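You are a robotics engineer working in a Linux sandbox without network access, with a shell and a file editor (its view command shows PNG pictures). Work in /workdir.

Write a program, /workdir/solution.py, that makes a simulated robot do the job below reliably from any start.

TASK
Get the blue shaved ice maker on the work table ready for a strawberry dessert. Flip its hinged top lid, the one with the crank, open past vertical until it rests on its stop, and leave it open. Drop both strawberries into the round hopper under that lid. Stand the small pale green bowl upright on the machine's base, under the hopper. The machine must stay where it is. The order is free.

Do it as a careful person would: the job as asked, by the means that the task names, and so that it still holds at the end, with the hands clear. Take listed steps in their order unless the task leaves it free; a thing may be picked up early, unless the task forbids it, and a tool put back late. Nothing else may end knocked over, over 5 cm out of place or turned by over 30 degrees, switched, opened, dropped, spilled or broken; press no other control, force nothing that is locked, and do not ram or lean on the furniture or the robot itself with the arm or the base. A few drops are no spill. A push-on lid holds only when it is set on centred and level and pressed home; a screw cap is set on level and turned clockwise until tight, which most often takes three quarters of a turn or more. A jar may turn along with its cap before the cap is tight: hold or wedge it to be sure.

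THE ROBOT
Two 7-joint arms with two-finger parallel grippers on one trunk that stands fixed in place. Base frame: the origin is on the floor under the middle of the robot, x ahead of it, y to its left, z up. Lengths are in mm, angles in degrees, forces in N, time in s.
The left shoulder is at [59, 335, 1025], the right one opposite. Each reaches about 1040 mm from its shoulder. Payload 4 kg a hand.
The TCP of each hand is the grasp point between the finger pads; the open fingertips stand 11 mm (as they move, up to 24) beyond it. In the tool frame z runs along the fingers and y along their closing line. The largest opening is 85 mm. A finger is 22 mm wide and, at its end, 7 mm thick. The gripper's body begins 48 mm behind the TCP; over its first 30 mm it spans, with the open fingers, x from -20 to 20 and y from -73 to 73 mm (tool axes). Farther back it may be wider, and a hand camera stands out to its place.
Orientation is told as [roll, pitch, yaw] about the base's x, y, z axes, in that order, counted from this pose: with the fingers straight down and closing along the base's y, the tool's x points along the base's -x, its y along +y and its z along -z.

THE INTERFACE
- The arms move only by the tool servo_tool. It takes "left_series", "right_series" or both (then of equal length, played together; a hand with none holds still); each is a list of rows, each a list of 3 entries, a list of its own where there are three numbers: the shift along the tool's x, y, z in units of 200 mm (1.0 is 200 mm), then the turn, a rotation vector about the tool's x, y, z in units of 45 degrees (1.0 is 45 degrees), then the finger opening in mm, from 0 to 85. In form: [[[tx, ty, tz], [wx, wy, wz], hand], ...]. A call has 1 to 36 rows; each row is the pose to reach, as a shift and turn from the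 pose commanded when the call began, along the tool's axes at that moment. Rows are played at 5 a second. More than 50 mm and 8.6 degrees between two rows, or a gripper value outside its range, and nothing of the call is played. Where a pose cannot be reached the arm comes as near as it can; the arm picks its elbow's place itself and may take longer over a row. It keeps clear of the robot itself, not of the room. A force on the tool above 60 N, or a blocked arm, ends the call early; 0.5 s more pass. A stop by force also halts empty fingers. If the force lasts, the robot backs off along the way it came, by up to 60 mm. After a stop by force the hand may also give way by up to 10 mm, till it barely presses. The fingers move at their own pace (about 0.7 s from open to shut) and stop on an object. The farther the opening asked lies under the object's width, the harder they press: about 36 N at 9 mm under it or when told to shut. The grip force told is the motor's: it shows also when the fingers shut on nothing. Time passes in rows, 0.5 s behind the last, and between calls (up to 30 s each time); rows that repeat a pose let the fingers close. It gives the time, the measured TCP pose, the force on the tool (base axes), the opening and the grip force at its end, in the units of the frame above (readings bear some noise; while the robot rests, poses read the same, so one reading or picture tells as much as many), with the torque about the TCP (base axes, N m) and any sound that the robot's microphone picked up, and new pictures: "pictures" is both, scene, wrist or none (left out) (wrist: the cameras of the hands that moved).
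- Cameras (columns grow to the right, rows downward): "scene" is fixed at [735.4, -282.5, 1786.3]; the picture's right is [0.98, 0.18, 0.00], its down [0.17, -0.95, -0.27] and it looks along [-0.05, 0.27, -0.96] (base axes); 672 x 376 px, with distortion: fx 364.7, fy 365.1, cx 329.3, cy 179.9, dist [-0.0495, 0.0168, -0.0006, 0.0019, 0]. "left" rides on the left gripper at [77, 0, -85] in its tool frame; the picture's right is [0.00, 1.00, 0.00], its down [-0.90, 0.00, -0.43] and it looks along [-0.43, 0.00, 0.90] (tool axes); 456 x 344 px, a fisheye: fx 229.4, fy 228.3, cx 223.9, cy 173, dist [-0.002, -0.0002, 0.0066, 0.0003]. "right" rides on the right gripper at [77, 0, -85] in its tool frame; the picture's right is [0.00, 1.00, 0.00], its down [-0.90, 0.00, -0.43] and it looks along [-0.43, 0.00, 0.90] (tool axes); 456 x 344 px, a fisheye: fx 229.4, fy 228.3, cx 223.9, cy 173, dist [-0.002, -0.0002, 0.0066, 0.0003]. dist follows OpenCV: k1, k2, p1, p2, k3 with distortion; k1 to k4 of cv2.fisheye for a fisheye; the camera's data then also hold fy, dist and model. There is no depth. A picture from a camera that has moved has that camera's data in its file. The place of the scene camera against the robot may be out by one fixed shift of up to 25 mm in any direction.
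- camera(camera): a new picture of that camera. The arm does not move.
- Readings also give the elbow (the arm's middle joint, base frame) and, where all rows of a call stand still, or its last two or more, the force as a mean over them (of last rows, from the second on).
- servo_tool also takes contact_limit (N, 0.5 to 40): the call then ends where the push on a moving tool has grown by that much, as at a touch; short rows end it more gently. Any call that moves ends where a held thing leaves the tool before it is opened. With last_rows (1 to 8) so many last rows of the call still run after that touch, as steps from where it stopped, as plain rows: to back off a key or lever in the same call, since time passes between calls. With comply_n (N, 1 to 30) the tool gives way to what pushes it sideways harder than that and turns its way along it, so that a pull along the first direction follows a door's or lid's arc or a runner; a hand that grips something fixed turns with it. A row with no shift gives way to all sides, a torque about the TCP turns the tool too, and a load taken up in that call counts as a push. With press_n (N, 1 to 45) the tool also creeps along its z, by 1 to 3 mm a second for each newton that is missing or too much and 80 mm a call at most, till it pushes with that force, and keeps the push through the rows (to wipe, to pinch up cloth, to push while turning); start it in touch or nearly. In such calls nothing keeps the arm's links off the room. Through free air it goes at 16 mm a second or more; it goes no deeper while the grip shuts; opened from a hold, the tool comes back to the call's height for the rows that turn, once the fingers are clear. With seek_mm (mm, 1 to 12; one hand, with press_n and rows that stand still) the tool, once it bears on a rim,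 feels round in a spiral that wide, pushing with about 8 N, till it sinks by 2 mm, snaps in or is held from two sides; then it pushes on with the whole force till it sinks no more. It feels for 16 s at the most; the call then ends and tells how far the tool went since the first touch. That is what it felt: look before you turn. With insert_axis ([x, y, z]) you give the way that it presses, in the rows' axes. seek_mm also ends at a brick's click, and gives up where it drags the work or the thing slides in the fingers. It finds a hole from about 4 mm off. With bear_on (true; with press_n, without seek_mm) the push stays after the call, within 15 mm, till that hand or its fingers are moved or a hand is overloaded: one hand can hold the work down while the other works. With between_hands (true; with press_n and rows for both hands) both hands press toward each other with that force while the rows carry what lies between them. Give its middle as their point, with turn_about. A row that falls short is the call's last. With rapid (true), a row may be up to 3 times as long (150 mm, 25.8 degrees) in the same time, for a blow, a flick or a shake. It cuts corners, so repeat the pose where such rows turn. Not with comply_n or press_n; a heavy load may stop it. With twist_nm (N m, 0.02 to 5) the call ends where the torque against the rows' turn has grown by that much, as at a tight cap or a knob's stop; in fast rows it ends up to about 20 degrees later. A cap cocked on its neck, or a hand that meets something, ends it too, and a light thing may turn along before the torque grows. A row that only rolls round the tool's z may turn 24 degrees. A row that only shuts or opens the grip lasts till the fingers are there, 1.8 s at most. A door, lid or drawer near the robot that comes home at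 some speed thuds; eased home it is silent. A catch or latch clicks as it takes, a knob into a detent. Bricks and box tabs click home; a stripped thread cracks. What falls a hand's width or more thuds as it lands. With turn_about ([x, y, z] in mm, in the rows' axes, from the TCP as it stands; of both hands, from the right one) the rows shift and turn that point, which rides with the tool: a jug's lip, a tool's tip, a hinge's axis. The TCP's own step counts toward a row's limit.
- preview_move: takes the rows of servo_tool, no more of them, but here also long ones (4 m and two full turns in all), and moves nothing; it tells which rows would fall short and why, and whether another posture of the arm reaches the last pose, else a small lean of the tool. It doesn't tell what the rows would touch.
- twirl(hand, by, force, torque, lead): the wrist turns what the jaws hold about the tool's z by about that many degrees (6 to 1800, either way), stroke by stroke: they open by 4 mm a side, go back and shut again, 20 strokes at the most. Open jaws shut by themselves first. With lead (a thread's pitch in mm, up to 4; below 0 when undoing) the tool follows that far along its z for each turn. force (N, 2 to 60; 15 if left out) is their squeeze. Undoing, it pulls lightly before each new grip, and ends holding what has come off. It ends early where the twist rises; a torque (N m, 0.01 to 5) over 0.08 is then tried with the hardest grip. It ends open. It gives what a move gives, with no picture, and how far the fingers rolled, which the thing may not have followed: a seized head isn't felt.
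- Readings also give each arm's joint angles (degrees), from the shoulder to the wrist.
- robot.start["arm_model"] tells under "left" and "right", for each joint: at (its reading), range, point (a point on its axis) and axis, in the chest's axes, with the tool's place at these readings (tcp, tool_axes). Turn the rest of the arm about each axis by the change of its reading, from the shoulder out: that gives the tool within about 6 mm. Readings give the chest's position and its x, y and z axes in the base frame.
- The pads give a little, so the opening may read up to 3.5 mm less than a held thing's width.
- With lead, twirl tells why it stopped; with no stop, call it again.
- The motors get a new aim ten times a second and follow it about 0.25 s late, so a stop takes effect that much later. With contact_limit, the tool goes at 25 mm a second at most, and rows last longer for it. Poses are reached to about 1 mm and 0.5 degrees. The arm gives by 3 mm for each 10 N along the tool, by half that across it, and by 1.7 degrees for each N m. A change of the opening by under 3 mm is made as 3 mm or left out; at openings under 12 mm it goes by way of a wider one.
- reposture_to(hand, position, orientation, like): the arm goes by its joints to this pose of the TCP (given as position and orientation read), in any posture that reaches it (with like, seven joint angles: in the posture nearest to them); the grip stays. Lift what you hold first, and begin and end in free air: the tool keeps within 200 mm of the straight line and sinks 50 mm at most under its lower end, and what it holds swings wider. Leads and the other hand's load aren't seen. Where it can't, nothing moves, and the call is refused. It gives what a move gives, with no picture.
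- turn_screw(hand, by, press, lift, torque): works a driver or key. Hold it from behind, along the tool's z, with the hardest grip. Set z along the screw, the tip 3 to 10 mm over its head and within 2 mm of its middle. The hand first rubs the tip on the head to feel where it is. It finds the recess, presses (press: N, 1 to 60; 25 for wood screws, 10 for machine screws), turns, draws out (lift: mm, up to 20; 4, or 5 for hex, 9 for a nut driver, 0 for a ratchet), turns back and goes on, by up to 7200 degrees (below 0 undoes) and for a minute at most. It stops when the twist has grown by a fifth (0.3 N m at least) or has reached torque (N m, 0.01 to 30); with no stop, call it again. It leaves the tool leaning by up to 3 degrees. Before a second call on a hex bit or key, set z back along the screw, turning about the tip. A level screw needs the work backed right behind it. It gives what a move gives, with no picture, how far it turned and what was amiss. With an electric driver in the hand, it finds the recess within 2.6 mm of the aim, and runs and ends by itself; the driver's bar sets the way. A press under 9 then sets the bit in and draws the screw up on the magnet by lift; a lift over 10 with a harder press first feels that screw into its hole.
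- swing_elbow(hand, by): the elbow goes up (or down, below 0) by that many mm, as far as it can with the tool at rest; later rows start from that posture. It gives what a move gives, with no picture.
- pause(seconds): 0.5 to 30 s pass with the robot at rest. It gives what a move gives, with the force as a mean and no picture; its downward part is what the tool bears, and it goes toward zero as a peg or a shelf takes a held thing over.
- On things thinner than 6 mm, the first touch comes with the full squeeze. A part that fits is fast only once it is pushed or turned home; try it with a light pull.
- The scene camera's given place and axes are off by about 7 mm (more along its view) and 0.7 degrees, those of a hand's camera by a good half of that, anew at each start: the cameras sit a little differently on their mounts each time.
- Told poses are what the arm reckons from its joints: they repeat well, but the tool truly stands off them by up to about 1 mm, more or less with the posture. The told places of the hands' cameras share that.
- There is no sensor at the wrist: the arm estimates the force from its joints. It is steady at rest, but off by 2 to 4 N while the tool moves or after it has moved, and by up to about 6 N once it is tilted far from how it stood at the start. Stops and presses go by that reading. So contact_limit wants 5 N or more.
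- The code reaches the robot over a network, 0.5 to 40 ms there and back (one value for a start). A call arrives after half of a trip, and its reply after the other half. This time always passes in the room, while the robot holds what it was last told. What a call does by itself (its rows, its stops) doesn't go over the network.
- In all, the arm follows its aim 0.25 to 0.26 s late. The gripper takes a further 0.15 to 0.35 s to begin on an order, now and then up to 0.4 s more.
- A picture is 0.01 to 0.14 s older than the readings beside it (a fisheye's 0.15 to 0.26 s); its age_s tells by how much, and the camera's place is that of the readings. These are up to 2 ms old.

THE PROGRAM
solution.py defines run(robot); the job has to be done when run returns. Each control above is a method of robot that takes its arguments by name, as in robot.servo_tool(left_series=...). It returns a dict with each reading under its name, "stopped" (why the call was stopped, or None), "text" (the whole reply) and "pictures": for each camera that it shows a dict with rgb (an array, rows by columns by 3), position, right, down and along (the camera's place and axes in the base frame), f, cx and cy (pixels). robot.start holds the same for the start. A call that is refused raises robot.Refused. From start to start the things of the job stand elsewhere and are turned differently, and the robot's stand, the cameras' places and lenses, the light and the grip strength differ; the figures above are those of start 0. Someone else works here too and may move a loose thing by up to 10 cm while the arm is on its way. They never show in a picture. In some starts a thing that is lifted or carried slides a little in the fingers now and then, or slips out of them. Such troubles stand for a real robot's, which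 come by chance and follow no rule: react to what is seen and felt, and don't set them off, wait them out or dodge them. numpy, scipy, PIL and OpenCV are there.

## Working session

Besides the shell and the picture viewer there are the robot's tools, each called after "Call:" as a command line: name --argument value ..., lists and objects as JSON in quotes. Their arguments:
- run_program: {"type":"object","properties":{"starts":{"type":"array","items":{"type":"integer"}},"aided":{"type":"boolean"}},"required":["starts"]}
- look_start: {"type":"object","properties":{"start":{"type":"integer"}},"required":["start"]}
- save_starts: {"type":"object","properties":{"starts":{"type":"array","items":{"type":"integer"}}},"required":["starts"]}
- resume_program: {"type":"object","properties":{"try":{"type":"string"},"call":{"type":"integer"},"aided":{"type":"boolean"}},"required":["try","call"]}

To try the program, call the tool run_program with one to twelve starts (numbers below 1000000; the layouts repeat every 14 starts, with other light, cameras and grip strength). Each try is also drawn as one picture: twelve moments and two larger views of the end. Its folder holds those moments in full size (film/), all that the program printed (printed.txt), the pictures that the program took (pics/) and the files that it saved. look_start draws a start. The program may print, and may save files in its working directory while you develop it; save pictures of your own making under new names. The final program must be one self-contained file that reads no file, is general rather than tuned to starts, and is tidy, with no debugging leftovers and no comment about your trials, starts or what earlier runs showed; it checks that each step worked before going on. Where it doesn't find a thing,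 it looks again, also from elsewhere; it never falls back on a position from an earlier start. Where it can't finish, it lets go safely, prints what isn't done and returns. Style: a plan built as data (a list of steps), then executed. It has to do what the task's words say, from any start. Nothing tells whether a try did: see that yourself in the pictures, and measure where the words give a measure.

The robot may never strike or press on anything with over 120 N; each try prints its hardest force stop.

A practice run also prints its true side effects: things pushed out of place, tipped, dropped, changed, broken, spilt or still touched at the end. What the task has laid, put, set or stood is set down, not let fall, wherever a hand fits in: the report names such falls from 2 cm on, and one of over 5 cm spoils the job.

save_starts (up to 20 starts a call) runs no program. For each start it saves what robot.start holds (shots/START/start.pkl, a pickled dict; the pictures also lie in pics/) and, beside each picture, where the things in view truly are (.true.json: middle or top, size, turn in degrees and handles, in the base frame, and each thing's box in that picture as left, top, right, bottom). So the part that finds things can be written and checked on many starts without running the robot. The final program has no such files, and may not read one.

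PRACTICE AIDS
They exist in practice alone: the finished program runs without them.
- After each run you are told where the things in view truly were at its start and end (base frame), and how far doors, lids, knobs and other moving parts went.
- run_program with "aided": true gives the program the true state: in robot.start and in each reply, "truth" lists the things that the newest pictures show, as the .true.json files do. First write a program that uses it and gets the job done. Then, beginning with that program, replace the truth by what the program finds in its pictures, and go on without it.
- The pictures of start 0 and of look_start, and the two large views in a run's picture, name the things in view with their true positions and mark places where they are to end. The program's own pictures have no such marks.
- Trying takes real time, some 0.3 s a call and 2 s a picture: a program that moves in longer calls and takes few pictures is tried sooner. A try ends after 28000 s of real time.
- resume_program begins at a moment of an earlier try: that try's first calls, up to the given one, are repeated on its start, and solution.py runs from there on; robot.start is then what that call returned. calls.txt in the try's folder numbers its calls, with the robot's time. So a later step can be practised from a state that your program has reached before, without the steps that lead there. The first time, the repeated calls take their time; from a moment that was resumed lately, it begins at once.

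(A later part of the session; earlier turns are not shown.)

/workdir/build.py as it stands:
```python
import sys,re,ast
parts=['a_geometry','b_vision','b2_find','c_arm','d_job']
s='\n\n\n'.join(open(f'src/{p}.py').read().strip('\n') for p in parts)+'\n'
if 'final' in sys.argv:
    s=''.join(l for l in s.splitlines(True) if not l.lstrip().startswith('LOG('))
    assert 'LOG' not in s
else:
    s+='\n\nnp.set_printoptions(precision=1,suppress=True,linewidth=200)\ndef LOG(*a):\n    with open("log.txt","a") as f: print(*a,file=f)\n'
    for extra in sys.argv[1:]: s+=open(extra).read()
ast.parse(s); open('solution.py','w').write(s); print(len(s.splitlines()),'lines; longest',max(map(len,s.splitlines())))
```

```bash
cd /workdir && python build.py && wc -l src/*.py solution.py && cat src/d_job.py
```

```text
1100 lines; longest 152
   217 src/a_geometry.py
   138 src/b2_find.py
   149 src/b_vision.py
   184 src/c_arm.py
   409 src/d_job.py
     8 src/x_dbg.py
    37 src/x_res.py
    89 src/x_world0.py
  1100 solution.py
  2331 total


# ---------------------------------------------------------------- the loose things

def berry_grasps():
    """Tool poses in a strawberry's frame, the steepest first, with the fingertips just above the table."""
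    attitudes = itertools.product(range(10, 56, 5), range(-60, 61, 15))
    for tilt, heading in sorted(attitudes, key=lambda attitude: attitude[0] + 0.3 * abs(attitude[1])):
        inset = (BERRY_WAIST - 2.5) / (np.cos(np.radians(tilt)) + np.sin(np.radians(tilt)))
        yield shift(0, 0, BERRY_WAIST) @ pointing(heading, tilt) @ shift(11 - inset, 0, inset - fingertip(26))


def rim_grasp(lean):
    """A pinch on the bowl's wall at its -y side, with the hand leaning back along the rim."""
    wall = shift(0, 2 - BOWL_RADIUS, BOWL_HEIGHT) @ turn(X, BOWL_FLARE)
    corner = carry(pointing(0, lean), np.array([-11, 0, fingertip(3)]))
    return wall @ shift(-0.9 * corner[0], 0, -19 - corner[2]) @ pointing(0, lean)


def bowl_grasps():
    for lean, heading in itertools.product((35, 45, 55), (15, 0, -15, 30, -30, -45, -60)):
        yield turn(Z, heading) @ rim_grasp(lean)


Kind = namedtuple("Kind", "name find shape hull grasps opening closing firmness widths lift")
Thing = namedtuple("Thing", "kind pose")

BERRY = Kind("strawberry", find_berries, berry_shape, np.r_[ring(BERRY_RADIUS, BERRY_RADIUS, 8), ring(5, 0, 4)],
             berry_grasps, opening=50, closing=(29, 26, 23, 20), firmness=3, widths=(19, 33), lift=25)
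BOWL = Kind("bowl", find_bowls, bowl_shape, np.r_[ring(BOWL_RADIUS, BOWL_HEIGHT), ring(BOWL_FOOT, 0, 12)],
            bowl_grasps, opening=30, closing=(0,), firmness=10, widths=(2, 14), lift=16)


class World:
    """What has been seen on the table."""

    def __init__(self):
        self.machine = None
        self.obstacles = []

    def room(self, points):
        """The least distance from any of the points to the table or a thing on it."""
        gaps = [points[:, 2] - TABLE_Z]
        gaps += [thing.kind.shape(carry(inverse(thing.pose), points)) for thing in self.obstacles]
        if self.machine is not None:
            gaps.append(machine_shape(self.machine, points))
        return np.min(gaps, initial=np.inf)

    def sight(self, view, kind, near):
        """The pose of the thing of a kind that is nearest to a pose, or None. All else counts as an obstacle."""
        things = [Thing(each, pose) for each in (BERRY, BOWL) for pose in each.find(view, self.machine)]
        target = min((thing for thing in things if thing.kind is kind),
                     key=lambda thing: distance(thing.pose, near), default=None)
        self.obstacles = [thing for thing in self.obstacles if not view.shows(thing.pose[:3, 3])]
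        self.obstacles += [thing for thing in things if thing is not target]
        LOG("  sight", *[(t.kind.name[0], *t.pose[:3, 3].round(1).tolist(), round(float(np.degrees(np.arccos(min(1, t.pose[2, 2])))))) for t in things])
        return None if target is None else target.pose


# ---------------------------------------------------------------- the steps

# Camera stations as (eye, target, up). Lookouts are in the base frame, the others lie about the machine.
LOOKOUTS = {side: [((620, sign * y, TABLE_Z + 400), (800, sign * y, TABLE_Z), Z) for y in (200, 450, 0)]
            for side, sign in (("left", 1), ("right", -1))}
SURVEY = {
    "left": [((-120, 60, 420), (0, 0, 130), Z), ((-200, 10, 330), (0, 0, 120), Z - Y),
             ((-130, 180, 340), (0, 0, 120), Z + X + Y)],
    "right": [((-70, -30, 440), (0, 0, 140), X), ((-130, -170, 350), (0, 0, 120), Z + X),
              ((-220, -70, 310), (0, 0, 130), 0.3 * Z - Y)],
}
OVER_HOPPER = [((-35, -5, 460), (x, y, 140), X) for x in (30, 80, 130, 180) for y in (0, -50, 50)]
BEFORE_BASE = [((x, -200, z), (10, -15, 40), X + 0.3 * Z) for x, z in ((-50, 180), (-100, 180), (-140, 160))]

STAND_OFFS = (170, 70, 0)
LOW_DETOURS = [(0, 0, 0), (0, -70, 0), (-70, 0, 0), (0, -140, 0)]
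TOUCH = 7
LID_CAGE = 24
DROP_POINT = (10, -8, HOPPER_TOP + 15)
BOWL_PLACE = (0, -18, BASE_TOP)
BOWL_ENTRY = 9


class Job:
    """The actions that make up the job, and the checks that tell whether they worked."""

    def __init__(self, robot):
        self.robot, self.world = robot, World()
        self.arms = [Arm(robot, side, self.world) for side in ("left", "right")]
        self.scene_mount = np.eye(4)
        self.calibrated = False
        self.picked_at = None
        self.top = None

    def use(self, arm):
        """Makes an arm the working one, with the other out of its way."""
        if arm is not self.arm:
            self.arm.go_home()
            self.arm = arm
        return arm

    def nearest_arm(self, pose):
        return min(self.arms, key=lambda arm: np.linalg.norm(arm.chain.shoulder - pose[:3, 3]))

    def front_arm(self):
        return self.nearest_arm(self.world.machine.pose @ shift(0, -200, 0))

    def scene(self):
        return View(self.robot.camera(camera="scene")["pictures"]["scene"], self.scene_mount)

    def views_from(self, arm, stations, frame):
        """Pictures from those of the stations that an arm can get to, taken as they are asked for."""
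        for station in stations:
            if self.use(arm).travel(frame @ camera_pose(*station)):
                yield arm.look()

    def search(self, arms, attempt):
        """Pictures of the table from one place after another; every other attempt begins with the hands."""
        if attempt % 2 == 0:
            yield self.scene()
        for arm in arms:
            yield from self.views_from(arm, LOOKOUTS[arm.side], np.eye(4))
            if self.calibrated:
                yield from self.views_from(arm, SURVEY[arm.side], shift(self.world.machine.pose[:3, 3]))
        self.arm.go_home()
        yield self.scene()

    # -- the machine

    def survey(self, attempt):
        """Finds the machine and measures it with each hand, which also calibrates the cameras."""
        for arm in self.arms:
            arm.go_home()
            arm.mount = np.eye(4)
        self.world.machine = next(filter(None, map(find_machine, self.search(self.arms, attempt))), None)
        if self.world.machine is None:
            raise Trouble("the machine is nowhere to be seen")
        LOG("coarse", self.world.machine.pose[:2, 3])
        for arm, doubt in zip(self.arms, (15, 1.5)):
            views = []
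            for view in self.views_from(arm, SURVEY[arm.side], shift(self.world.machine.pose[:3, 3])):
                if arm is self.arms[0] and not views:
                    self.world.machine = find_machine(view) or self.world.machine
                views.append(view)
            if len(views) < 2:
                raise Trouble(f"the {arm.side} hand cannot get around the machine")
            machine, mount, fit = fit_machine(views, self.world.machine, doubt, doubt / 5, mount=(4, 0.35))
            LOG("survey", arm.side, machine.pose[:2, 3], round(np.degrees(machine.pose[1, 0]), 2), fit.values[4:], round(fit.share, 2))
            if fit.share < 0.45:
                raise Trouble(f"the {arm.side} hand's pictures do not agree on the machine")
            self.world.machine, arm.mount = machine, mount
        self.align_scene_camera()
        self.calibrated = True

    def machine_is_known(self):
        return self.calibrated

    def align_scene_camera(self):
        """Shifts the fixed camera so that it sees the machine where the hands do."""
        view = self.scene()
        seen = find_machine(view)
        if seen is not None:
            offset = self.world.machine.pose[:3, 3] - seen.pose[:3, 3]
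            self.scene_mount = self.scene_mount @ shift(offset @ view.pose[:3, :3])

    def inspect_top(self):
        """Measures the lid and counts what lies in the hopper, unless nothing was done since the last look."""
        if self.top is None:
            self.arm.grip(85)
            for arm in sorted(self.arms, key=lambda arm: arm is not self.arm):
                for view in self.views_from(arm, OVER_HOPPER, shift(self.world.machine.pose[:3, 3])):
                    machine = measure_lid(view, self.world.machine)
                    if machine is not None:
                        self.world.machine = self.world.machine._replace(lid=min(machine.lid, LID_STOP))
                        self.top = machine.lid, count_in_hopper(view, machine)
                        return self.top
            raise Trouble("the top of the machine cannot be made out")
        return self.top

    # -- the lid

    def open_lid(self, attempt):
        """Slides the half-open fingers over and under the tab, and follows the lid's arc up to its stop."""
        machine, arm = self.world.machine, self.use(self.front_arm())
        cage = shift(-10, -63, TAB_UNDERSIDE + TAB_THICKNESS / 2) @ pointing(0, 90) @ turn(Z, 90)
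        lifting = shift(0, 0, (LID_CAGE - TAB_THICKNESS) / 2) @ cage
        start = machine.pose @ lid_swing(machine.lid) @ cage
        end = LID_STOP + 2 + min(attempt, 2) / 2
        arc = [machine.pose @ lid_swing(angle) @ lifting for angle in np.linspace(machine.lid, end, 33)]
        arm.grip(LID_CAGE)
        if not arm.travel(start @ shift(0, 0, -90), [start] + arc):
            raise Trouble("the lid's tab is out of reach")
        arm.glide(start, touch=TOUCH)
        arm.glide(*arc, pace=STEADY)
        self.world.machine = machine._replace(lid=LID_STOP)
        arm.glide(machine.pose @ lid_swing(LID_STOP) @ cage, pace=GENTLE)
        arm.glide(arm.aim @ shift(0, 0, -90))

    def lid_is_open(self):
        return self.inspect_top()[0] > LID_STOP - 1.5

    # -- picking up

    def hover_over(self, kind, thing, arms):
        """Takes an open hand to the start of a clear approach to a thing. Returns the grasp in the thing's frame."""
        hand = hand_points(kind.opening)
        for arm, grasp in itertools.product(arms, kind.grasps()):
            tool = thing @ grasp
            way = [tool @ shift(0, 0, -back) for back in np.linspace(STAND_OFFS[0], 0, 6)]
            swept = np.concatenate([carry(shift(0, 0, 6) @ pose, hand) for pose in way + [shift(0, 0, kind.lift) @ tool]])
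            if arm.chain.reaches(tool) and self.world.room(swept) > 8:
                self.use(arm).grip(kind.opening)
                if arm.travel(way[0], [tool]):
                    return grasp
        raise Trouble(f"the {kind.name} is out of reach")

    def reach_around(self, kind, thing, arms):
        """Nears a thing in stages with a look at each, and begins anew wherever it turns out to lie elsewhere."""
        for _ in range(6):
            grasp = self.hover_over(kind, thing, arms)
            hover = self.arm.aim
            for stand_off in STAND_OFFS:
                self.arm.glide(thing @ grasp @ shift(0, 0, -stand_off), touch=TOUCH)
                seen = self.world.sight(self.arm.look(), kind, thing)
                if seen is None or distance(seen, thing) > 5:
                    break
                if stand_off == 0:
                    return thing, grasp
                thing = seen
            self.arm.glide(hover)
            thing = self.world.sight(self.arm.look(), kind, thing) if seen is None else seen
            if thing is None:
                raise Trouble(f"the {kind.name} is no longer there")
        raise Trouble(f"the {kind.name} does not stay in one place")

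    def pick_up(self, kind, arms, attempt):
        """Finds a thing, grips it no harder than it needs and lifts it. Returns the grasp in the thing's frame."""
        self.world.obstacles = []
        sightings = (self.world.sight(view, kind, self.world.machine.pose) for view in self.search(arms, attempt))
        thing = next((pose for pose in sightings if pose is not None), None)
        if thing is None:
            raise Trouble(f"no {kind.name} is to be seen")
        thing, grasp = self.reach_around(kind, thing, arms)
        arm = self.arm
        for opening in kind.closing:
            if arm.opening == kind.opening or arm.squeeze < kind.firmness:
                arm.grip(opening)
                LOG("  grip", opening, arm.gap, arm.squeeze)
        arm.load = carry(inverse(grasp), kind.hull)
        self.picked_at = Thing(kind, shift(0, 0, kind.lift) @ arm.aim)
        self.check_hold()
        arm.glide(self.picked_at.pose, pace=GENTLE)
        self.check_hold()
        return grasp

    def is_holding(self):
        kind = self.picked_at.kind
        return self.arm.squeeze > kind.firmness / 3 and kind.widths[0] < self.arm.gap < kind.widths[1]

    def check_hold(self):
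        LOG("  hold", self.arm.gap, self.arm.squeeze)
        if not self.is_holding():
            raise Trouble(f"the {self.picked_at.kind.name} is not in the fingers")

    def release(self, opening):
        self.arm.grip(opening, rows=6)
        self.arm.load, self.picked_at = np.empty((0, 3)), None

    def let_go(self):
        """Sets what the hand holds down where it came from, and draws the hand back."""
        arm = self.arm
        if self.picked_at is not None:
            if self.is_holding():
                arm.travel(self.picked_at.pose)
                height = carry(arm.aim, arm.load)[:, 2].min() - TABLE_Z
                arm.feel(shift(0, 0, -height) @ arm.aim, touch=5)
            self.release(self.picked_at.kind.opening)
        if self.world.room(carry(arm.aim, hand_points(arm.opening))) < 60:
            arm.feel(arm.aim @ shift(0, 0, -80), pace=STEADY)
        arm.go_home()

    # -- the strawberries

    def drop_berry(self, attempt):
        """Takes a strawberry from the table and lets it go just over the hopper's mouth."""
        grasp = self.pick_up(BERRY, sorted(self.arms, key=lambda arm: arm is self.front_arm()), attempt)
        arm, held = self.arm, carry(inverse(grasp), BERRY_WAIST * Z)
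        mouth = shift(carry(self.world.machine.pose, np.array(DROP_POINT)))
        for tilt, heading in itertools.product((60, 50, 70), (0, -15, 15, -30, 30)):
            tool = mouth @ pointing(heading, tilt) @ shift(-held)
            above = shift(-40, 0, 30) @ tool
            if self.world.room(carry(tool, hand_points(38))) > 4 and arm.travel(above, [tool]):
                LOG("  drop", tilt, heading)
                arm.glide(tool, pace=GENTLE)
                self.check_hold()
                self.release(38)
                arm.glide(above)
                return
        raise Trouble("there is no way to the hopper")

    def hopper_holds(self, count):
        return self.inspect_top()[1] >= count

    # -- the bowl

    def bring_to_front(self, grasp):
        """Carries the bowl before the machine, tipped no more than the hand needs to pass under the deck.

        Returns the tool's pose that will set it on the base.
        """
        arm, machine = self.arm, self.world.machine.pose
        shut, opened = hand_points(arm.gap), hand_points(BOWL.opening)
        for tilt, heading in itertools.product(range(0, 22, 2), (15, 0, -15, 30, -30)):
            tool = machine @ shift(BOWL_PLACE) @ turn(Z, heading) @ turn(X, tilt, about=-BOWL_FOOT * Y) @ grasp
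            entry = shift(0, 0, BOWL_ENTRY) @ tool
            swept = [carry(entry, shut)] + [carry(tool @ shift(0, 0, -back), opened) for back in (0, 25, 50)]
            if (self.world.room(np.concatenate(swept)) > 5
                    and arm.travel(shift(-130 * machine[:3, 1]) @ entry, [entry, tool], LOW_DETOURS)):
                LOG("  placing", tilt, heading)
                return tool
        raise Trouble("there is no way under the deck")

    def place_bowl(self, attempt):
        """Carries the bowl low over the table, slides it in from the front and lowers it until it touches."""
        grasp = self.pick_up(BOWL, [self.front_arm()], attempt)
        # The bowl is round, so its frame may be turned until the fingers are on its -y side.
        grasp = turn(Z, -90 - np.degrees(np.arctan2(grasp[1, 1], grasp[0, 1]))) @ grasp
        arm = self.arm
        too_far = (arm.aim @ inverse(grasp))[0, 3] - self.world.machine.pose[0, 3]
        if too_far > 0:
            arm.travel(shift(-too_far, 0, 0) @ arm.aim, detours=[(0, 0, 0)])
        tool = self.bring_to_front(grasp)

        bowl, support = fit_bowl(arm.look(), arm.pose @ inverse(grasp), grasp[:3, 3], 4, 4, 8)
        LOG("  in hand", *difference(arm.pose @ inverse(grasp), bowl), support)
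        self.check_hold()
        if support > 30:
            tool = self.bring_to_front(inverse(bowl) @ arm.pose)
        arm.glide(shift(0, 0, BOWL_ENTRY) @ tool, touch=TOUCH)
        self.check_hold()
        arm.feel(shift(0, 0, -6) @ tool, pace=(1.5, 1), touch=5)
        LOG("  down", arm.pose[:3, 3] - tool[:3, 3])
        self.release(BOWL.opening)
        arm.glide(arm.aim @ shift(0, 0, -70), pace=GENTLE)

    def bowl_is_placed(self):
        """Whether the bowl is seen upright on the base, with its middle under the hopper."""
        machine = self.world.machine
        for view in self.views_from(self.front_arm(), BEFORE_BASE, machine.pose):
            for bowl in find_bowls(view, machine):
                x, y, z = carry(inverse(machine.pose), bowl[:3, 3])
                LOG("  placed", np.array([x, y, z]), round(float(bowl[2, 2]), 4))
                return np.hypot(x, y) < 32 and abs(z - BASE_TOP) < 4 and bowl[2, 2] > np.cos(np.radians(6))
        return False


# ---------------------------------------------------------------- the plan

Step = namedtuple("Step", "aim action check attempts needs")

LOCATE = Step("locate the machine", Job.survey, Job.machine_is_known, attempts=3, needs=())
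OPEN = Step("open the lid onto its stop", Job.open_lid, Job.lid_is_open, attempts=3, needs=(LOCATE,))
PLAN = [
    LOCATE,
    OPEN,
    Step("drop one strawberry into the hopper", Job.drop_berry, partial(Job.hopper_holds, count=1),
         attempts=5, needs=(LOCATE, OPEN)),
    Step("drop the other strawberry into the hopper", Job.drop_berry, partial(Job.hopper_holds, count=2),
         attempts=5, needs=(LOCATE, OPEN)),
    Step("stand the bowl on the base under the hopper", Job.place_bowl, Job.bowl_is_placed,
         attempts=5, needs=(LOCATE,)),
]


def guarded(job, aim, call, *arguments):
    """The result of a call. After trouble it is None, and the hand has let go and drawn back."""
    try:
        return call(job, *arguments)
    except (Trouble, job.robot.Refused) as trouble:
        print(f"Trouble while trying to {aim}: {trouble}")
        if call is not Job.let_go:
            guarded(job, "let go", Job.let_go)
        return None


def perform(job, step):
    """Repeats a step until its check passes or its attempts are used up."""
    for attempt in range(step.attempts):
        job.top = None
        LOG("STEP", step.aim, attempt)
        guarded(job, step.aim, step.action, attempt)
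        if guarded(job, step.aim, step.check):
            return True
    return False


def run(robot):
    job = Job(robot)
    done = []
    for step in PLAN:
        if all(need in done for need in step.needs) and perform(job, step):
            done.append(step)

    # Someone else works here too, so whatever was done is looked over once more and mended if need be.
    job.top = None
    done = [step for step in done if guarded(job, step.aim, step.check) or perform(job, step)]
    guarded(job, "let go", Job.let_go)
    missing = [step.aim for step in PLAN if step not in done]
    print("Not done: " + "; ".join(missing) if missing else "The machine is ready.")
```

```bash
cd /workdir && cat src/c_arm.py src/a_geometry.py
```

```text
# ---------------------------------------------------------------- arms

FINGERS_DOWN = np.diag([-1.0, 1.0, -1.0])
WRIST_LENGTH = 309.5
LONGEST_REACH = 724.0
BRISK, STEADY, GENTLE = (40, 7.5), (18, 4.5), (5, 2.5)
HOMES = [np.array([0.0, 18.0, 0.0, 118.0, 0.0, bend, 0.0]) for bend in (35.0, -40.0)]
DETOURS = list(itertools.product((0, -70, -160), (0, -80, 80), (0, 70, 200, 330)))
MARGIN = 15


class Chain:
    """The kinematics of one arm."""

    def __init__(self, start, side):
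        model = start["arm_model"][side]
        chest = axes(start["chest position"], *start["chest axes"])
        self.zero = np.array(model["at"])
        self.limits = np.array(model["range"])
        self.points = carry(chest, np.array(model["point"]))
        self.axes = unit(np.array(model["axis"]) @ chest[:3, :3].T)
        self.tool = chest @ axes(model["tcp"], *model["tool_axes"])
        self.shoulder = self.points[1]

    def forward(self, joints):
        """The tool's pose, and a point and the axis of each joint."""
        pose, points, directions = np.eye(4), [], []
        for point, axis, angle in zip(self.points, self.axes, joints - self.zero):
            points.append(carry(pose, point))
            directions.append(pose[:3, :3] @ axis)
            pose = pose @ turn(axis, angle, about=point)
        return pose @ self.tool, np.array(points), np.array(directions)

    def reaches(self, pose):
        wrist = carry(pose, -WRIST_LENGTH * Z)
        return 290 < np.linalg.norm(wrist - self.shoulder) < LONGEST_REACH

    def follow(self, joints, goals):
        """The joints after a glide through the goals, or None if it strains the arm or drops its elbow."""
        for goal in trace(self.forward(joints)[0], goals, 20, 5):
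            before = joints
            for _ in range(3):
                pose, points, directions = self.forward(joints)
                error = np.r_[(goal[:3, 3] - pose[:3, 3]) / 300,
                              Rotation.from_matrix(goal[:3, :3] @ pose[:3, :3].T).as_rotvec()]
                jacobian = np.r_[np.cross(directions, pose[:3, 3] - points).T / 300, directions.T]
                step = jacobian.T @ np.linalg.solve(jacobian @ jacobian.T + 2e-4 * np.eye(6), error)
                joints = joints + np.degrees(step)
            if (np.abs(error).max() > 0.01 or np.abs(joints - before).max() > 25
                    or beyond(joints, *self.limits.T).max() > -8 or abs(joints[2]) > 65
                    or points[3, 2] < TABLE_Z + 280):
                return None
        return joints


class Arm:
    """One arm: its readings, its moves and the planning of them among known obstacles."""

    def __init__(self, robot, side, world):
        self.robot, self.side, self.world = robot, side, world
        self.chain = Chain(robot.start, side)
        self.mount = np.eye(4)
        self.opening = 85.0
        self.load = np.empty((0, 3))
        self.read(robot.start)
        self.aim = self.pose

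    def read(self, reply):
        self.pose = shift(reply[f"{self.side}_position"])
        spin = Rotation.from_euler("xyz", reply[f"{self.side}_orientation"], degrees=True)
        self.pose[:3, :3] = spin.as_matrix() @ FINGERS_DOWN
        self.joints = np.array(reply[f"{self.side}_joint angles"])
        self.gap = reply[f"{self.side}_finger_gap"]
        self.squeeze = reply[f"{self.side}_grip_force"]

    def play(self, poses, openings, touch=None):
        """Sends poses as rows. Returns why the arm stopped early, or None."""
        options = {} if touch is None else {"contact_limit": touch}
        for first in range(0, len(poses), 36):
            rows = []
            for pose, opening in zip(poses[first:first + 36], openings[first:]):
                offset, spin = difference(self.aim, pose)
                rows.append([(offset / 200).tolist(), (spin / 45).tolist(), float(opening)])
            reply = self.robot.servo_tool(**{f"{self.side}_series": rows}, **options)
            self.read(reply)
            self.aim, self.opening = poses[first + len(rows) - 1], rows[-1][2]
            if reply["stopped"] or distance(self.aim, self.pose) > 6:
                self.aim = self.pose
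                return reply["stopped"] or "it fell short"
        offset, spin = difference(self.aim, self.pose)
        self.aim = self.aim @ displace(offset / 2, spin / 2)
        return None

    def feel(self, *goals, pace=GENTLE, touch=None):
        """Glides straight through the goals. Returns why the arm stopped early, or None."""
        poses = trace(self.aim, goals, *pace) + [goals[-1]]
        return self.play(poses, [self.opening] * len(poses), touch)

    def glide(self, *goals, pace=BRISK, touch=None):
        stop = self.feel(*goals, pace=pace, touch=touch)
        if stop:
            raise Trouble(f"the {self.side} arm stopped: {stop}")

    def grip(self, opening, rows=1):
        """Moves the fingers to an opening over so many rows and lets them arrive."""
        openings = list(np.linspace(self.opening, opening, rows + 1)[1:]) + [opening] * 5
        self.play([self.aim] * len(openings), openings)

    def look(self):
        self.read(self.robot.pause(seconds=0.5))
        picture = self.robot.camera(camera=self.side)["pictures"][self.side]
        return View(picture, self.mount, [carry(self.pose, part) for part in hand_parts(self.gap)])

    def room_at(self, pose):
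        """How far the hand would be from the nearest obstacle. What it holds may come a little nearer."""
        return min(self.world.room(carry(pose, hand_points(self.opening))), self.world.room(carry(pose, self.load)) + 10)

    def clear_ways(self, start, goal, detours):
        """Ways to a goal with a detour at either end, the shortest first. Near a tight end the margin narrows."""
        ends = [(end, self.room_at(end) - 1) for end in (start, goal)]

        def is_clear(a, b):
            return all(self.room_at(pose) >= min(MARGIN, *(room + 0.08 * distance(pose, end) for end, room in ends))
                       for pose in trace(a, [b], 12, 5))

        @cache
        def leaves(end, detour):
            via = shift(detour) @ ends[end][0]
            return (not any(detour) or self.chain.reaches(via)) and is_clear(ends[end][0], via)

        def length(pair):
            out, back = np.array(pair)
            return sum(map(np.linalg.norm, (out, back, goal[:3, 3] + back - start[:3, 3] - out)))

        for out, back in sorted(itertools.product(detours, detours), key=length):
            way = [shift(out) @ start, shift(back) @ goal, goal]
            if leaves(0, out) and leaves(1, back) and is_clear(*way[:2]):
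                yield way

    def route(self, start, joints, goal, then, detours):
        """A clear way to a goal after which the arm can still do the glide 'then', or None."""
        ways = itertools.islice(self.clear_ways(start, goal, detours), 4)
        return next((way for way in ways if self.chain.follow(joints, [*way, *then]) is not None), None)

    def travel(self, goal, then=(), detours=DETOURS):
        """Goes to a goal, an empty hand by way of a home posture if need be. Returns False if there is no way."""
        if not all(map(self.chain.reaches, [goal, *then])):
            return False
        way = self.route(self.aim, self.joints, goal, then, detours)
        for home in HOMES:
            if way is None and not len(self.load):
                way = self.route(self.chain.forward(home)[0], home, goal, then, detours)
                if way is not None:
                    LOG("via home", home[5])
                    self.go_home()
                    self.take_posture(home)
        if way is not None:
            self.glide(*way, pace=STEADY if len(self.load) else BRISK)
        return way is not None

    def take_posture(self, joints):
        if np.abs(self.joints - joints).max() < 3:
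            return
        pose = self.chain.forward(joints)[0]
        orientation = Rotation.from_matrix(pose[:3, :3] @ FINGERS_DOWN).as_euler("xyz", degrees=True)
        reply = self.robot.reposture_to(hand=self.side, position=pose[:3, 3].tolist(),
                                        orientation=orientation.tolist(), like=joints.tolist())
        self.read(reply)
        self.aim = self.pose
        if reply["stopped"]:
            raise Trouble(f"the {self.side} arm stopped: {reply['stopped']}")

    def go_home(self):
        """Draws the wrist back to where the hand can swing freely, and takes the first home posture."""
        station = self.chain.forward(HOMES[0])[1][5]
        wrist = carry(self.aim, -WRIST_LENGTH * Z)
        if np.linalg.norm(station - wrist) > 20 and self.world.room(wrist[None]) < WRIST_LENGTH + 110:
            way = next(self.clear_ways(self.aim, shift(station - wrist) @ self.aim, DETOURS), None)
            if way is None:
                raise Trouble(f"the {self.side} hand has no clear way back")
            self.feel(*way, pace=BRISK)
        self.take_posture(HOMES[0])


"""Readies the shaved ice maker: lid open on its stop, both strawberries in the hopper, bowl underneath.

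Lengths are in mm and angles in degrees. A pose is a 4 x 4 matrix in the robot's base frame.
The machine's own frame has its origin on the table under the hopper's axis, with y toward the
hinge, so that its open front and the lid's tab face -y. Things are described by signed distance
functions, which serve both to keep the hands clear and to measure the things by their outlines.
"""
import itertools
from collections import namedtuple
from functools import cache, partial

import cv2
import numpy as np
from scipy import ndimage
from scipy.spatial.transform import Rotation

X, Y, Z = np.eye(3)

TABLE_Z = 710.0
BASE_TOP = 12.0
DECK_TOP = 140.0
HOPPER_FLOOR = 143.0
HOPPER_TOP = 200.0
HOPPER_RADIUS = 43.0
HINGE = np.array([0.0, 58.0, 204.0])
LID_STOP = 95.0
TAB_UNDERSIDE = 203.0
TAB_THICKNESS = 8.0
BERRY_RADIUS = 13.0
BERRY_WAIST = 11.5
BOWL_RADIUS = 48.5
BOWL_HEIGHT = 42.0
BOWL_FOOT = 20.0
BOWL_FLARE = 26.0


class Trouble(Exception):
    """An attempt at a step cannot go on."""


# ---------------------------------------------------------------- poses

def unit(vector):
    return vector / np.linalg.norm(vector, axis=-1, keepdims=True)


def shift(*offset):
    """The pose that moves by an offset, given as one vector or as three numbers."""
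    result = np.eye(4)
    result[:3, 3] = np.ravel(offset)
    return result


def turn(axis, degrees, about=(0.0, 0.0, 0.0)):
    """The pose that turns about a unit axis through a point."""
    x, y, z = axis
    cross = np.array([[0.0, -z, y], [z, 0.0, -x], [-y, x, 0.0]])
    angle = np.radians(degrees)
    result = np.eye(4)
    result[:3, :3] += np.sin(angle) * cross + (1 - np.cos(angle)) * cross @ cross
    result[:3, 3] = about - result[:3, :3] @ about
    return result


def displace(offset, rotation_vector):
    """The pose that turns by a rotation vector and then moves by an offset."""
    result = shift(offset)
    result[:3, :3] = Rotation.from_rotvec(rotation_vector, degrees=True).as_matrix()
    return result


def axes(origin, x, y, z):
    result = shift(origin)
    result[:3, :3] = np.transpose([x, y, z])
    return result


def inverse(pose):
    return np.linalg.inv(pose)


def carry(pose, points):
    """Points of a pose's own frame, as seen from outside."""
    return points @ pose[:3, :3].T + pose[:3, 3]


def difference(start, goal):
    """The offset and the rotation vector from one pose to another, in the first one's axes."""
    step = inverse(start) @ goal
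    return step[:3, 3], Rotation.from_matrix(step[:3, :3]).as_rotvec(degrees=True)


def distance(a, b):
    return np.linalg.norm(a[:3, 3] - b[:3, 3])


def trace(start, goals, mm, degrees):
    """Poses along straight lines through the goals, at most so far apart."""
    poses = []
    for goal in goals:
        offset, spin = difference(start, goal)
        count = int(max(np.linalg.norm(offset) / mm, np.linalg.norm(spin) / degrees)) + 1
        poses += [start @ displace(offset * k / count, spin * k / count) for k in range(1, count + 1)]
        start = goal
    return poses


def pointing(heading, tilt):
    """A tool that leans from straight down by tilt toward a heading, with its camera on top."""
    return turn(Z, heading) @ turn(Y, -tilt) @ turn(X, 180)


# ---------------------------------------------------------------- shapes

def corner_distance(*excesses):
    """Signed distance to a right-angled solid, from how far a point exceeds it along each axis."""
    outside = np.sqrt(sum(np.maximum(excess, 0) ** 2 for excess in excesses))
    return outside + np.minimum(np.maximum.reduce(excesses), 0)


def beyond(value, low, high):
    return np.maximum(low - value, value - high)


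def block(points, xs, ys, zs, fillet=3.5):
    excesses = (beyond(points[..., k], *span) + fillet for k, span in enumerate((xs, ys, zs)))
    return corner_distance(*excesses) - fillet


def drum(points, radius, zs, fillet=1.5):
    radial = np.hypot(points[..., 0], points[..., 1])
    return corner_distance(radial - radius + fillet, beyond(points[..., 2], *zs) + fillet) - fillet


def body_shape(points):
    """The blue parts of the machine, in its own frame."""
    mirrored = np.stack([np.abs(points[..., 0]), points[..., 1], points[..., 2]], axis=-1)
    return np.minimum.reduce([
        block(points, (-80, 80), (-85, 85), (0, BASE_TOP), fillet=5.5),
        block(mirrored, (62.4, 78.4), (0, 70), (0, 130), fillet=4.5),
        block(points, (-78.3, 78.3), (-50, 75.5), (125, DECK_TOP), fillet=6),
        drum(points, 47, (130, HOPPER_TOP)),
        block(points, (-20, 20), (48, 72.3), (130, HOPPER_TOP)),
    ])


def lid_swing(angle):
    return turn(-X, angle, about=HINGE)


def lid_shape(points):
    """The white lid and its tab while shut, in the machine's frame."""
    return np.minimum(drum(points, 47.4, (201, 218), fillet=7),
                      block(points, (-14.7, 14.7), (-66, -40), (TAB_UNDERSIDE, TAB_UNDERSIDE + TAB_THICKNESS), fillet=2))


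def crank_shape(points):
    return np.minimum(block(points, (-9, 70), (-9, 9), (216, 234)),
                      drum(points - (60, 0, 0), 12, (232, 264)))


def bowl_shape(points):
    """The room that the bowl takes up, standing on the origin."""
    return drum(points, BOWL_RADIUS, (0, BOWL_HEIGHT))


def rim_shape(points):
    """The bowl's rim, as a wire."""
    return np.hypot(np.hypot(points[..., 0], points[..., 1]) - BOWL_RADIUS, points[..., 2] - BOWL_HEIGHT + 1)


def berry_shape(points):
    """The room that a strawberry takes up, lying on the origin."""
    return np.linalg.norm(points - BERRY_RADIUS * Z, axis=-1) - BERRY_RADIUS - 3


def ring(radius, z, count=24):
    around = np.linspace(0, 2 * np.pi, count, endpoint=False)
    return np.c_[radius * np.cos(around), radius * np.sin(around), np.full(count, z)]


def fingertip(opening):
    """How far the fingertips stand beyond the TCP."""
    return np.interp(opening, (0, 28, 55, 85), (24.3, 23.3, 19.7, 11.3))


def hand_parts(opening):
    """The hand and wrist as convex parts, each a cloud of points in the tool's frame."""
    def cloud(*spans):
        ticks = [np.linspace(low, high, int(abs(high - low) / 14) + 2) for low, high in spans]
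        return np.stack(np.meshgrid(*ticks), axis=-1).reshape(-1, 3)

    def link(start, end, half_width):
        return np.array([(x, y, z) for y, z in np.linspace(start, end, 6) for x in (-half_width, 0, half_width)])

    tip, face = fingertip(opening), opening / 2
    knuckle = [np.interp(opening, (0, 28, 85), values) for values in ((62, 66, 74), (-60, -67, -88))]
    heel = (face + 30, tip - 43)
    finger = [np.r_[cloud((-11, 11), (face, face + 7), (tip - 6, tip)),
                    cloud((-11, 11), (face, face + 13), (tip - 44, tip - 6))],
              np.r_[link((face + 13, tip - 39), heel, 15), link(heel, knuckle, 15), link(knuckle, (40, -88), 12),
                    link((face + 2, tip - 46), (12, -55), 19)]]
    wrist = np.concatenate([ring(38 if z > -250 else 47, z, 12) for z in range(-100, -350, -30)])
    return finger + [part * (1, -1, 1) for part in finger] + [
        np.r_[cloud((-20, 20), (-28, 28), (-48, -48)), cloud((-20, 20), (-42, 42), (-72, -100))],
        cloud((-54, -54), (-16, 16), (-80, -118)),
        cloud((66, 100), (-18, 18), (-80, -114)),
        cloud((80, 80), (-48, 48), (-138, -170)),
        wrist,
    ]


@cache
def hand_points(opening):
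    return np.unique(np.concatenate(hand_parts(opening)), axis=0)
```

Call:
run_program --starts '[107,108,109,110,111,112,113,116]'

```text
start 107: the program ran to its end; ended at 334 s after 171 calls; force stops 0; side effects: none; picture: runs/011_start107/film.png
truly, at the start (base frame, mm): ice hopper lid middle [830.0, -53.0, 920.0], turned to -0.0 degrees (shut 0.0, open 95.0); strawberry middle [764.0, 71.0, 725.0], turned 31.0 degrees; strawberry middle [832.0, 384.0, 725.0], turned 173.0 degrees; small side bowl middle [843.0, -286.0, 731.0], turned -119.0 degrees; shaved ice stand top [830.0, -70.0, 722.0], turned 0.0 degrees
truly, at the end (base frame, mm): ice hopper lid middle [830.0, 20.0, 974.0], turned to 95.0 degrees (shut 0.0, open 95.0); strawberry middle [837.0, -28.0, 867.0], turned -122.0 degrees; ice hopper top [830.0, -50.0, 853.0], turned 0.0 degrees; strawberry middle [838.0, -76.0, 866.0], turned 144.0 degrees; small side bowl middle [833.0, -66.0, 743.0], turned -101.0 degrees
truly, parts that move: ice hopper lid turns from 0 (shut) to 95 (open) degrees: -0 at the start, -0 to 95 on the way, 95 at the end; shaved ice crank turns from 0 (shut) to 360 (open) degrees: -0 at the start, -0.3 to -0 on the way, -0.3 at the end; dumpling press leaf turns from 0 (shut) to 180 (open) degrees: -0 at the start, -0 to -0 on the way, -0 at the end; hot water unlock key slides from 0 (shut) to 2 (open) mm: -0 at the start, -0 to -0 on the way, -0 at the end
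Trouble while trying to stand the bowl on the base under the hopper: the bowl is no longer there
The machine is ready.

start 108: the program ran to its end; ended at 285 s after 143 calls; force stops 0; side effects: none; picture: runs/011_start108/film.png
truly, at the start (base frame, mm): ice hopper lid middle [880.0, -103.0, 920.0], turned to -0.0 degrees (shut 0.0, open 95.0); strawberry middle [845.0, 282.0, 725.0], turned -29.0 degrees; ice hopper top [880.0, -100.0, 853.0], turned 0.0 degrees; strawberry middle [941.0, 114.0, 725.0], turned 84.0 degrees; small side bowl middle [837.0, -536.0, 731.0], turned 138.0 degrees; shaved ice stand top [880.0, -120.0, 722.0], turned 0.0 degrees
truly, at the end (base frame, mm): ice hopper lid middle [880.0, -30.0, 974.0], turned to 95.0 degrees (shut 0.0, open 95.0); strawberry middle [879.0, -122.0, 866.0], turned -111.0 degrees; ice hopper top [880.0, -99.0, 853.0], turned 0.0 degrees; strawberry middle [880.0, -94.0, 867.0], turned 73.0 degrees
truly, parts that move: ice hopper lid turns from 0 (shut) to 95 (open) degrees: -0 at the start, -0 to 95 on the way, 95 at the end; shaved ice crank turns from 0 (shut) to 360 (open) degrees: -0 at the start, -0.4 to -0 on the way, -0.4 at the end; dumpling press leaf turns from 0 (shut) to 180 (open) degrees: -0 at the start, -0 to -0 on the way, -0 at the end
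The machine is ready.

start 109: the program ran to its end; ended at 284 s after 137 calls; force stops 0; side effects: berry broken; picture: runs/011_start109/film.png
truly, at the start (base frame, mm): ice hopper lid middle [830.0, -53.0, 920.0], turned to -0.0 degrees (shut 0.0, open 95.0); strawberry middle [734.0, 152.0, 725.0], turned -78.0 degrees; ice hopper top [830.0, -50.0, 853.0], turned 0.0 degrees; strawberry middle [807.0, 220.0, 725.0], turned -110.0 degrees; small side bowl middle [829.0, -392.0, 731.0], turned -117.0 degrees; shaved ice stand top [830.0, -70.0, 722.0], turned 0.0 degrees
truly, at the end (base frame, mm): ice hopper lid middle [830.0, 20.0, 974.0], turned to 95.0 degrees (shut 0.0, open 95.0); strawberry middle [836.0, -75.0, 867.0], turned -68.0 degrees; ice hopper top [830.0, -50.0, 853.0], turned 0.0 degrees; strawberry middle [824.0, -42.0, 866.0], turned -91.0 degrees; small side bowl middle [835.0, -63.0, 743.0], turned -112.0 degrees; shaved ice stand top [830.0, -70.0, 722.0], turned 0.0 degrees
truly, parts that move: ice hopper lid turns from 0 (shut) to 95 (open) degrees: -0 at the start, -0 to 95 on the way, 95 at the end; shaved ice crank turns from 0 (shut) to 360 (open) degrees: -0 at the start, -0.3 to -0 on the way, -0.3 at the end; dumpling press leaf turns from 0 (shut) to 180 (open) degrees: -0 at the start, -0 to -0 on the way, -0 at the end
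The machine is ready.

start 110: the program ran to its end; ended at 290 s after 145 calls; force stops 0; side effects: none; picture: runs/011_start110/film.png
truly, at the start (base frame, mm): ice hopper lid middle [830.0, -53.0, 920.0], turned to -0.0 degrees (shut 0.0, open 95.0); strawberry middle [830.0, 198.0, 725.0], turned 34.0 degrees; ice hopper top [830.0, -50.0, 853.0], turned 0.0 degrees; strawberry middle [841.0, 377.0, 725.0], turned -16.0 degrees; small side bowl middle [743.0, -372.0, 731.0], turned -28.0 degrees; shaved ice stand top [830.0, -70.0, 722.0], turned 0.0 degrees
truly, at the end (base frame, mm): ice hopper lid middle [830.0, 20.0, 974.0], turned to 95.0 degrees (shut 0.0, open 95.0); strawberry middle [838.0, -75.0, 866.0], turned -56.0 degrees; ice hopper top [830.0, -49.0, 853.0], turned 0.0 degrees; strawberry middle [829.0, -22.0, 867.0], turned 67.0 degrees; small side bowl middle [831.0, -70.0, 743.0], turned -23.0 degrees
truly, parts that move: ice hopper lid turns from 0 (shut) to 95 (open) degrees: -0 at the start, -0 to 95 on the way, 95 at the end; shaved ice crank turns from 0 (shut) to 360 (open) degrees: -0 at the start, -0.3 to -0 on the way, -0.3 at the end; dumpling press leaf turns from 0 (shut) to 180 (open) degrees: -0 at the start, -0 to -0 on the way, -0 at the end
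The machine is ready.

start 111: the program ran to its end; ended at 880 s after 573 calls; force stops 0; side effects: berry broken; picture: runs/011_start111/film.png
truly, at the start (base frame, mm): ice hopper lid middle [830.0, -53.0, 920.0], turned to -0.0 degrees (shut 0.0, open 95.0); strawberry middle [796.0, 280.0, 725.0], turned -158.0 degrees; strawberry middle [766.0, 355.0, 725.0], turned -106.0 degrees; small side bowl middle [828.0, -428.0, 731.0], turned 52.0 degrees; shaved ice stand top [830.0, -70.0, 722.0], turned 0.0 degrees
truly, at the end (base frame, mm): ice hopper lid middle [830.0, 20.0, 974.0], turned to 95.0 degrees (shut 0.0, open 95.0); strawberry middle [823.0, -59.0, 866.0], turned -66.0 degrees; ice hopper top [830.0, -50.0, 853.0], turned 0.0 degrees; strawberry middle [766.0, 355.0, 725.0], turned -106.0 degrees; small side bowl middle [831.0, -69.0, 743.0], turned 65.0 degrees; shaved ice stand top [830.0, -70.0, 722.0], turned 0.0 degrees
truly, parts that move: ice hopper lid turns from 0 (shut) to 95 (open) degrees: -0 at the start, -0 to 95 on the way, 95 at the end; shaved ice crank turns from 0 (shut) to 360 (open) degrees: -0 at the start, -0.3 to -0 on the way, -0.3 at the end; dumpling press leaf turns from 0 (shut) to 180 (open) degrees: -0 at the start, -0 to -0 on the way, -0 at the end
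Trouble while trying to drop one strawberry into the hopper: the strawberry is not in the fingers
Trouble while trying to drop the other strawberry into the hopper: the strawberry does not stay in one place
Trouble while trying to drop the other strawberry into the hopper: the strawberry does not stay in one place
Trouble while trying to drop the other strawberry into the hopper: the strawberry does not stay in one place
Trouble while trying to drop the other strawberry into the hopper: the strawberry does not stay in one place
Trouble while trying to drop the other strawberry into the hopper: the strawberry does not stay in one place
Not done: drop the other strawberry into the hopper

start 112: the program ran to its end; ended at 261 s after 134 calls; force stops 0; side effects: none; picture: runs/011_start112/film.png
truly, at the start (base frame, mm): ice hopper lid middle [880.0, -53.0, 920.0], turned to -0.0 degrees (shut 0.0, open 95.0); strawberry middle [825.0, 81.0, 725.0], turned -178.0 degrees; ice hopper top [880.0, -50.0, 853.0], turned 0.0 degrees; strawberry middle [739.0, 207.0, 725.0], turned 144.0 degrees; small side bowl middle [920.0, -320.0, 731.0], turned 108.0 degrees; shaved ice stand top [880.0, -70.0, 722.0], turned 0.0 degrees
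truly, at the end (base frame, mm): ice hopper lid middle [880.0, 20.0, 974.0], turned to 95.0 degrees (shut 0.0, open 95.0); strawberry middle [886.0, -74.0, 866.0], turned 141.0 degrees; ice hopper top [880.0, -50.0, 853.0], turned 0.0 degrees; strawberry middle [888.0, -25.0, 868.0], turned -177.0 degrees; small side bowl middle [882.0, -69.0, 743.0], turned 121.0 degrees
truly, parts that move: ice hopper lid turns from 0 (shut) to 95 (open) degrees: -0 at the start, -0 to 95 on the way, 95 at the end; shaved ice crank turns from 0 (shut) to 360 (open) degrees: -0 at the start, -0.3 to -0 on the way, -0.3 at the end; dumpling press leaf turns from 0 (shut) to 180 (open) degrees: -0 at the start, -0 to -0 on the way, -0 at the end
The machine is ready.

start 113: the program ran to its end; ended at 266 s after 132 calls; force stops 0; side effects: none; picture: runs/011_start113/film.png
truly, at the start (base frame, mm): ice hopper lid middle [830.0, -103.0, 920.0], turned to -0.0 degrees (shut 0.0, open 95.0); strawberry middle [902.0, 63.0, 725.0], turned 172.0 degrees; ice hopper top [830.0, -100.0, 853.0], turned 0.0 degrees; strawberry middle [941.0, 381.0, 725.0], turned -72.0 degrees; small side bowl middle [812.0, -340.0, 731.0], turned -32.0 degrees; shaved ice stand top [830.0, -120.0, 722.0], turned 0.0 degrees
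truly, at the end (base frame, mm): ice hopper lid middle [830.0, -30.0, 974.0], turned to 95.0 degrees (shut 0.0, open 95.0); strawberry middle [831.0, -119.0, 867.0], turned 134.0 degrees; ice hopper top [830.0, -100.0, 853.0], turned 0.0 degrees; strawberry middle [805.0, -93.0, 869.0], turned 176.0 degrees; small side bowl middle [831.0, -119.0, 743.0], turned -20.0 degrees
truly, parts that move: ice hopper lid turns from 0 (shut) to 95 (open) degrees: -0 at the start, -0 to 95 on the way, 95 at the end; shaved ice crank turns from 0 (shut) to 360 (open) degrees: -0 at the start, -0.3 to -0 on the way, -0.3 at the end; dumpling press leaf turns from 0 (shut) to 180 (open) degrees: -0 at the start, -0 to -0 on the way, -0 at the end; hot water unlock key slides from 0 (shut) to 2 (open) mm: -0 at the start, -0 to -0 on the way, -0 at the end; rice cooker start key slides from 0 (shut) to 2 (open) mm: -0 at the start, -0 to -0 on the way, -0 at the end
The machine is ready.

start 116: the program ran to its end; ended at 282 s after 147 calls; force stops 0; side effects: none; picture: runs/011_start116/film.png
truly, at the start (base frame, mm): ice hopper lid middle [880.0, -53.0, 920.0], turned to -0.0 degrees (shut 0.0, open 95.0); strawberry middle [811.0, 72.0, 725.0], turned -162.0 degrees; ice hopper top [880.0, -50.0, 853.0], turned 0.0 degrees; strawberry middle [931.0, 107.0, 725.0], turned 125.0 degrees; small side bowl middle [844.0, -310.0, 731.0], turned 72.0 degrees; shaved ice stand top [880.0, -70.0, 722.0], turned 0.0 degrees
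truly, at the end (base frame, mm): ice hopper lid middle [880.0, 20.0, 974.0], turned to 95.0 degrees (shut 0.0, open 95.0); strawberry middle [874.0, -55.0, 867.0], turned -108.0 degrees; ice hopper top [880.0, -50.0, 853.0], turned 0.0 degrees; strawberry middle [902.0, -65.0, 869.0], turned 168.0 degrees; small side bowl middle [884.0, -68.0, 743.0], turned 69.0 degrees
truly, parts that move: ice hopper lid turns from 0 (shut) to 95 (open) degrees: -0 at the start, -0 to 95 on the way, 95 at the end; shaved ice crank turns from 0 (shut) to 360 (open) degrees: -0 at the start, -0.3 to -0 on the way, -0.3 at the end; dumpling press leaf turns from 0 (shut) to 180 (open) degrees: -0 at the start, -0 to -0 on the way, -0 at the end
The machine is ready.
```

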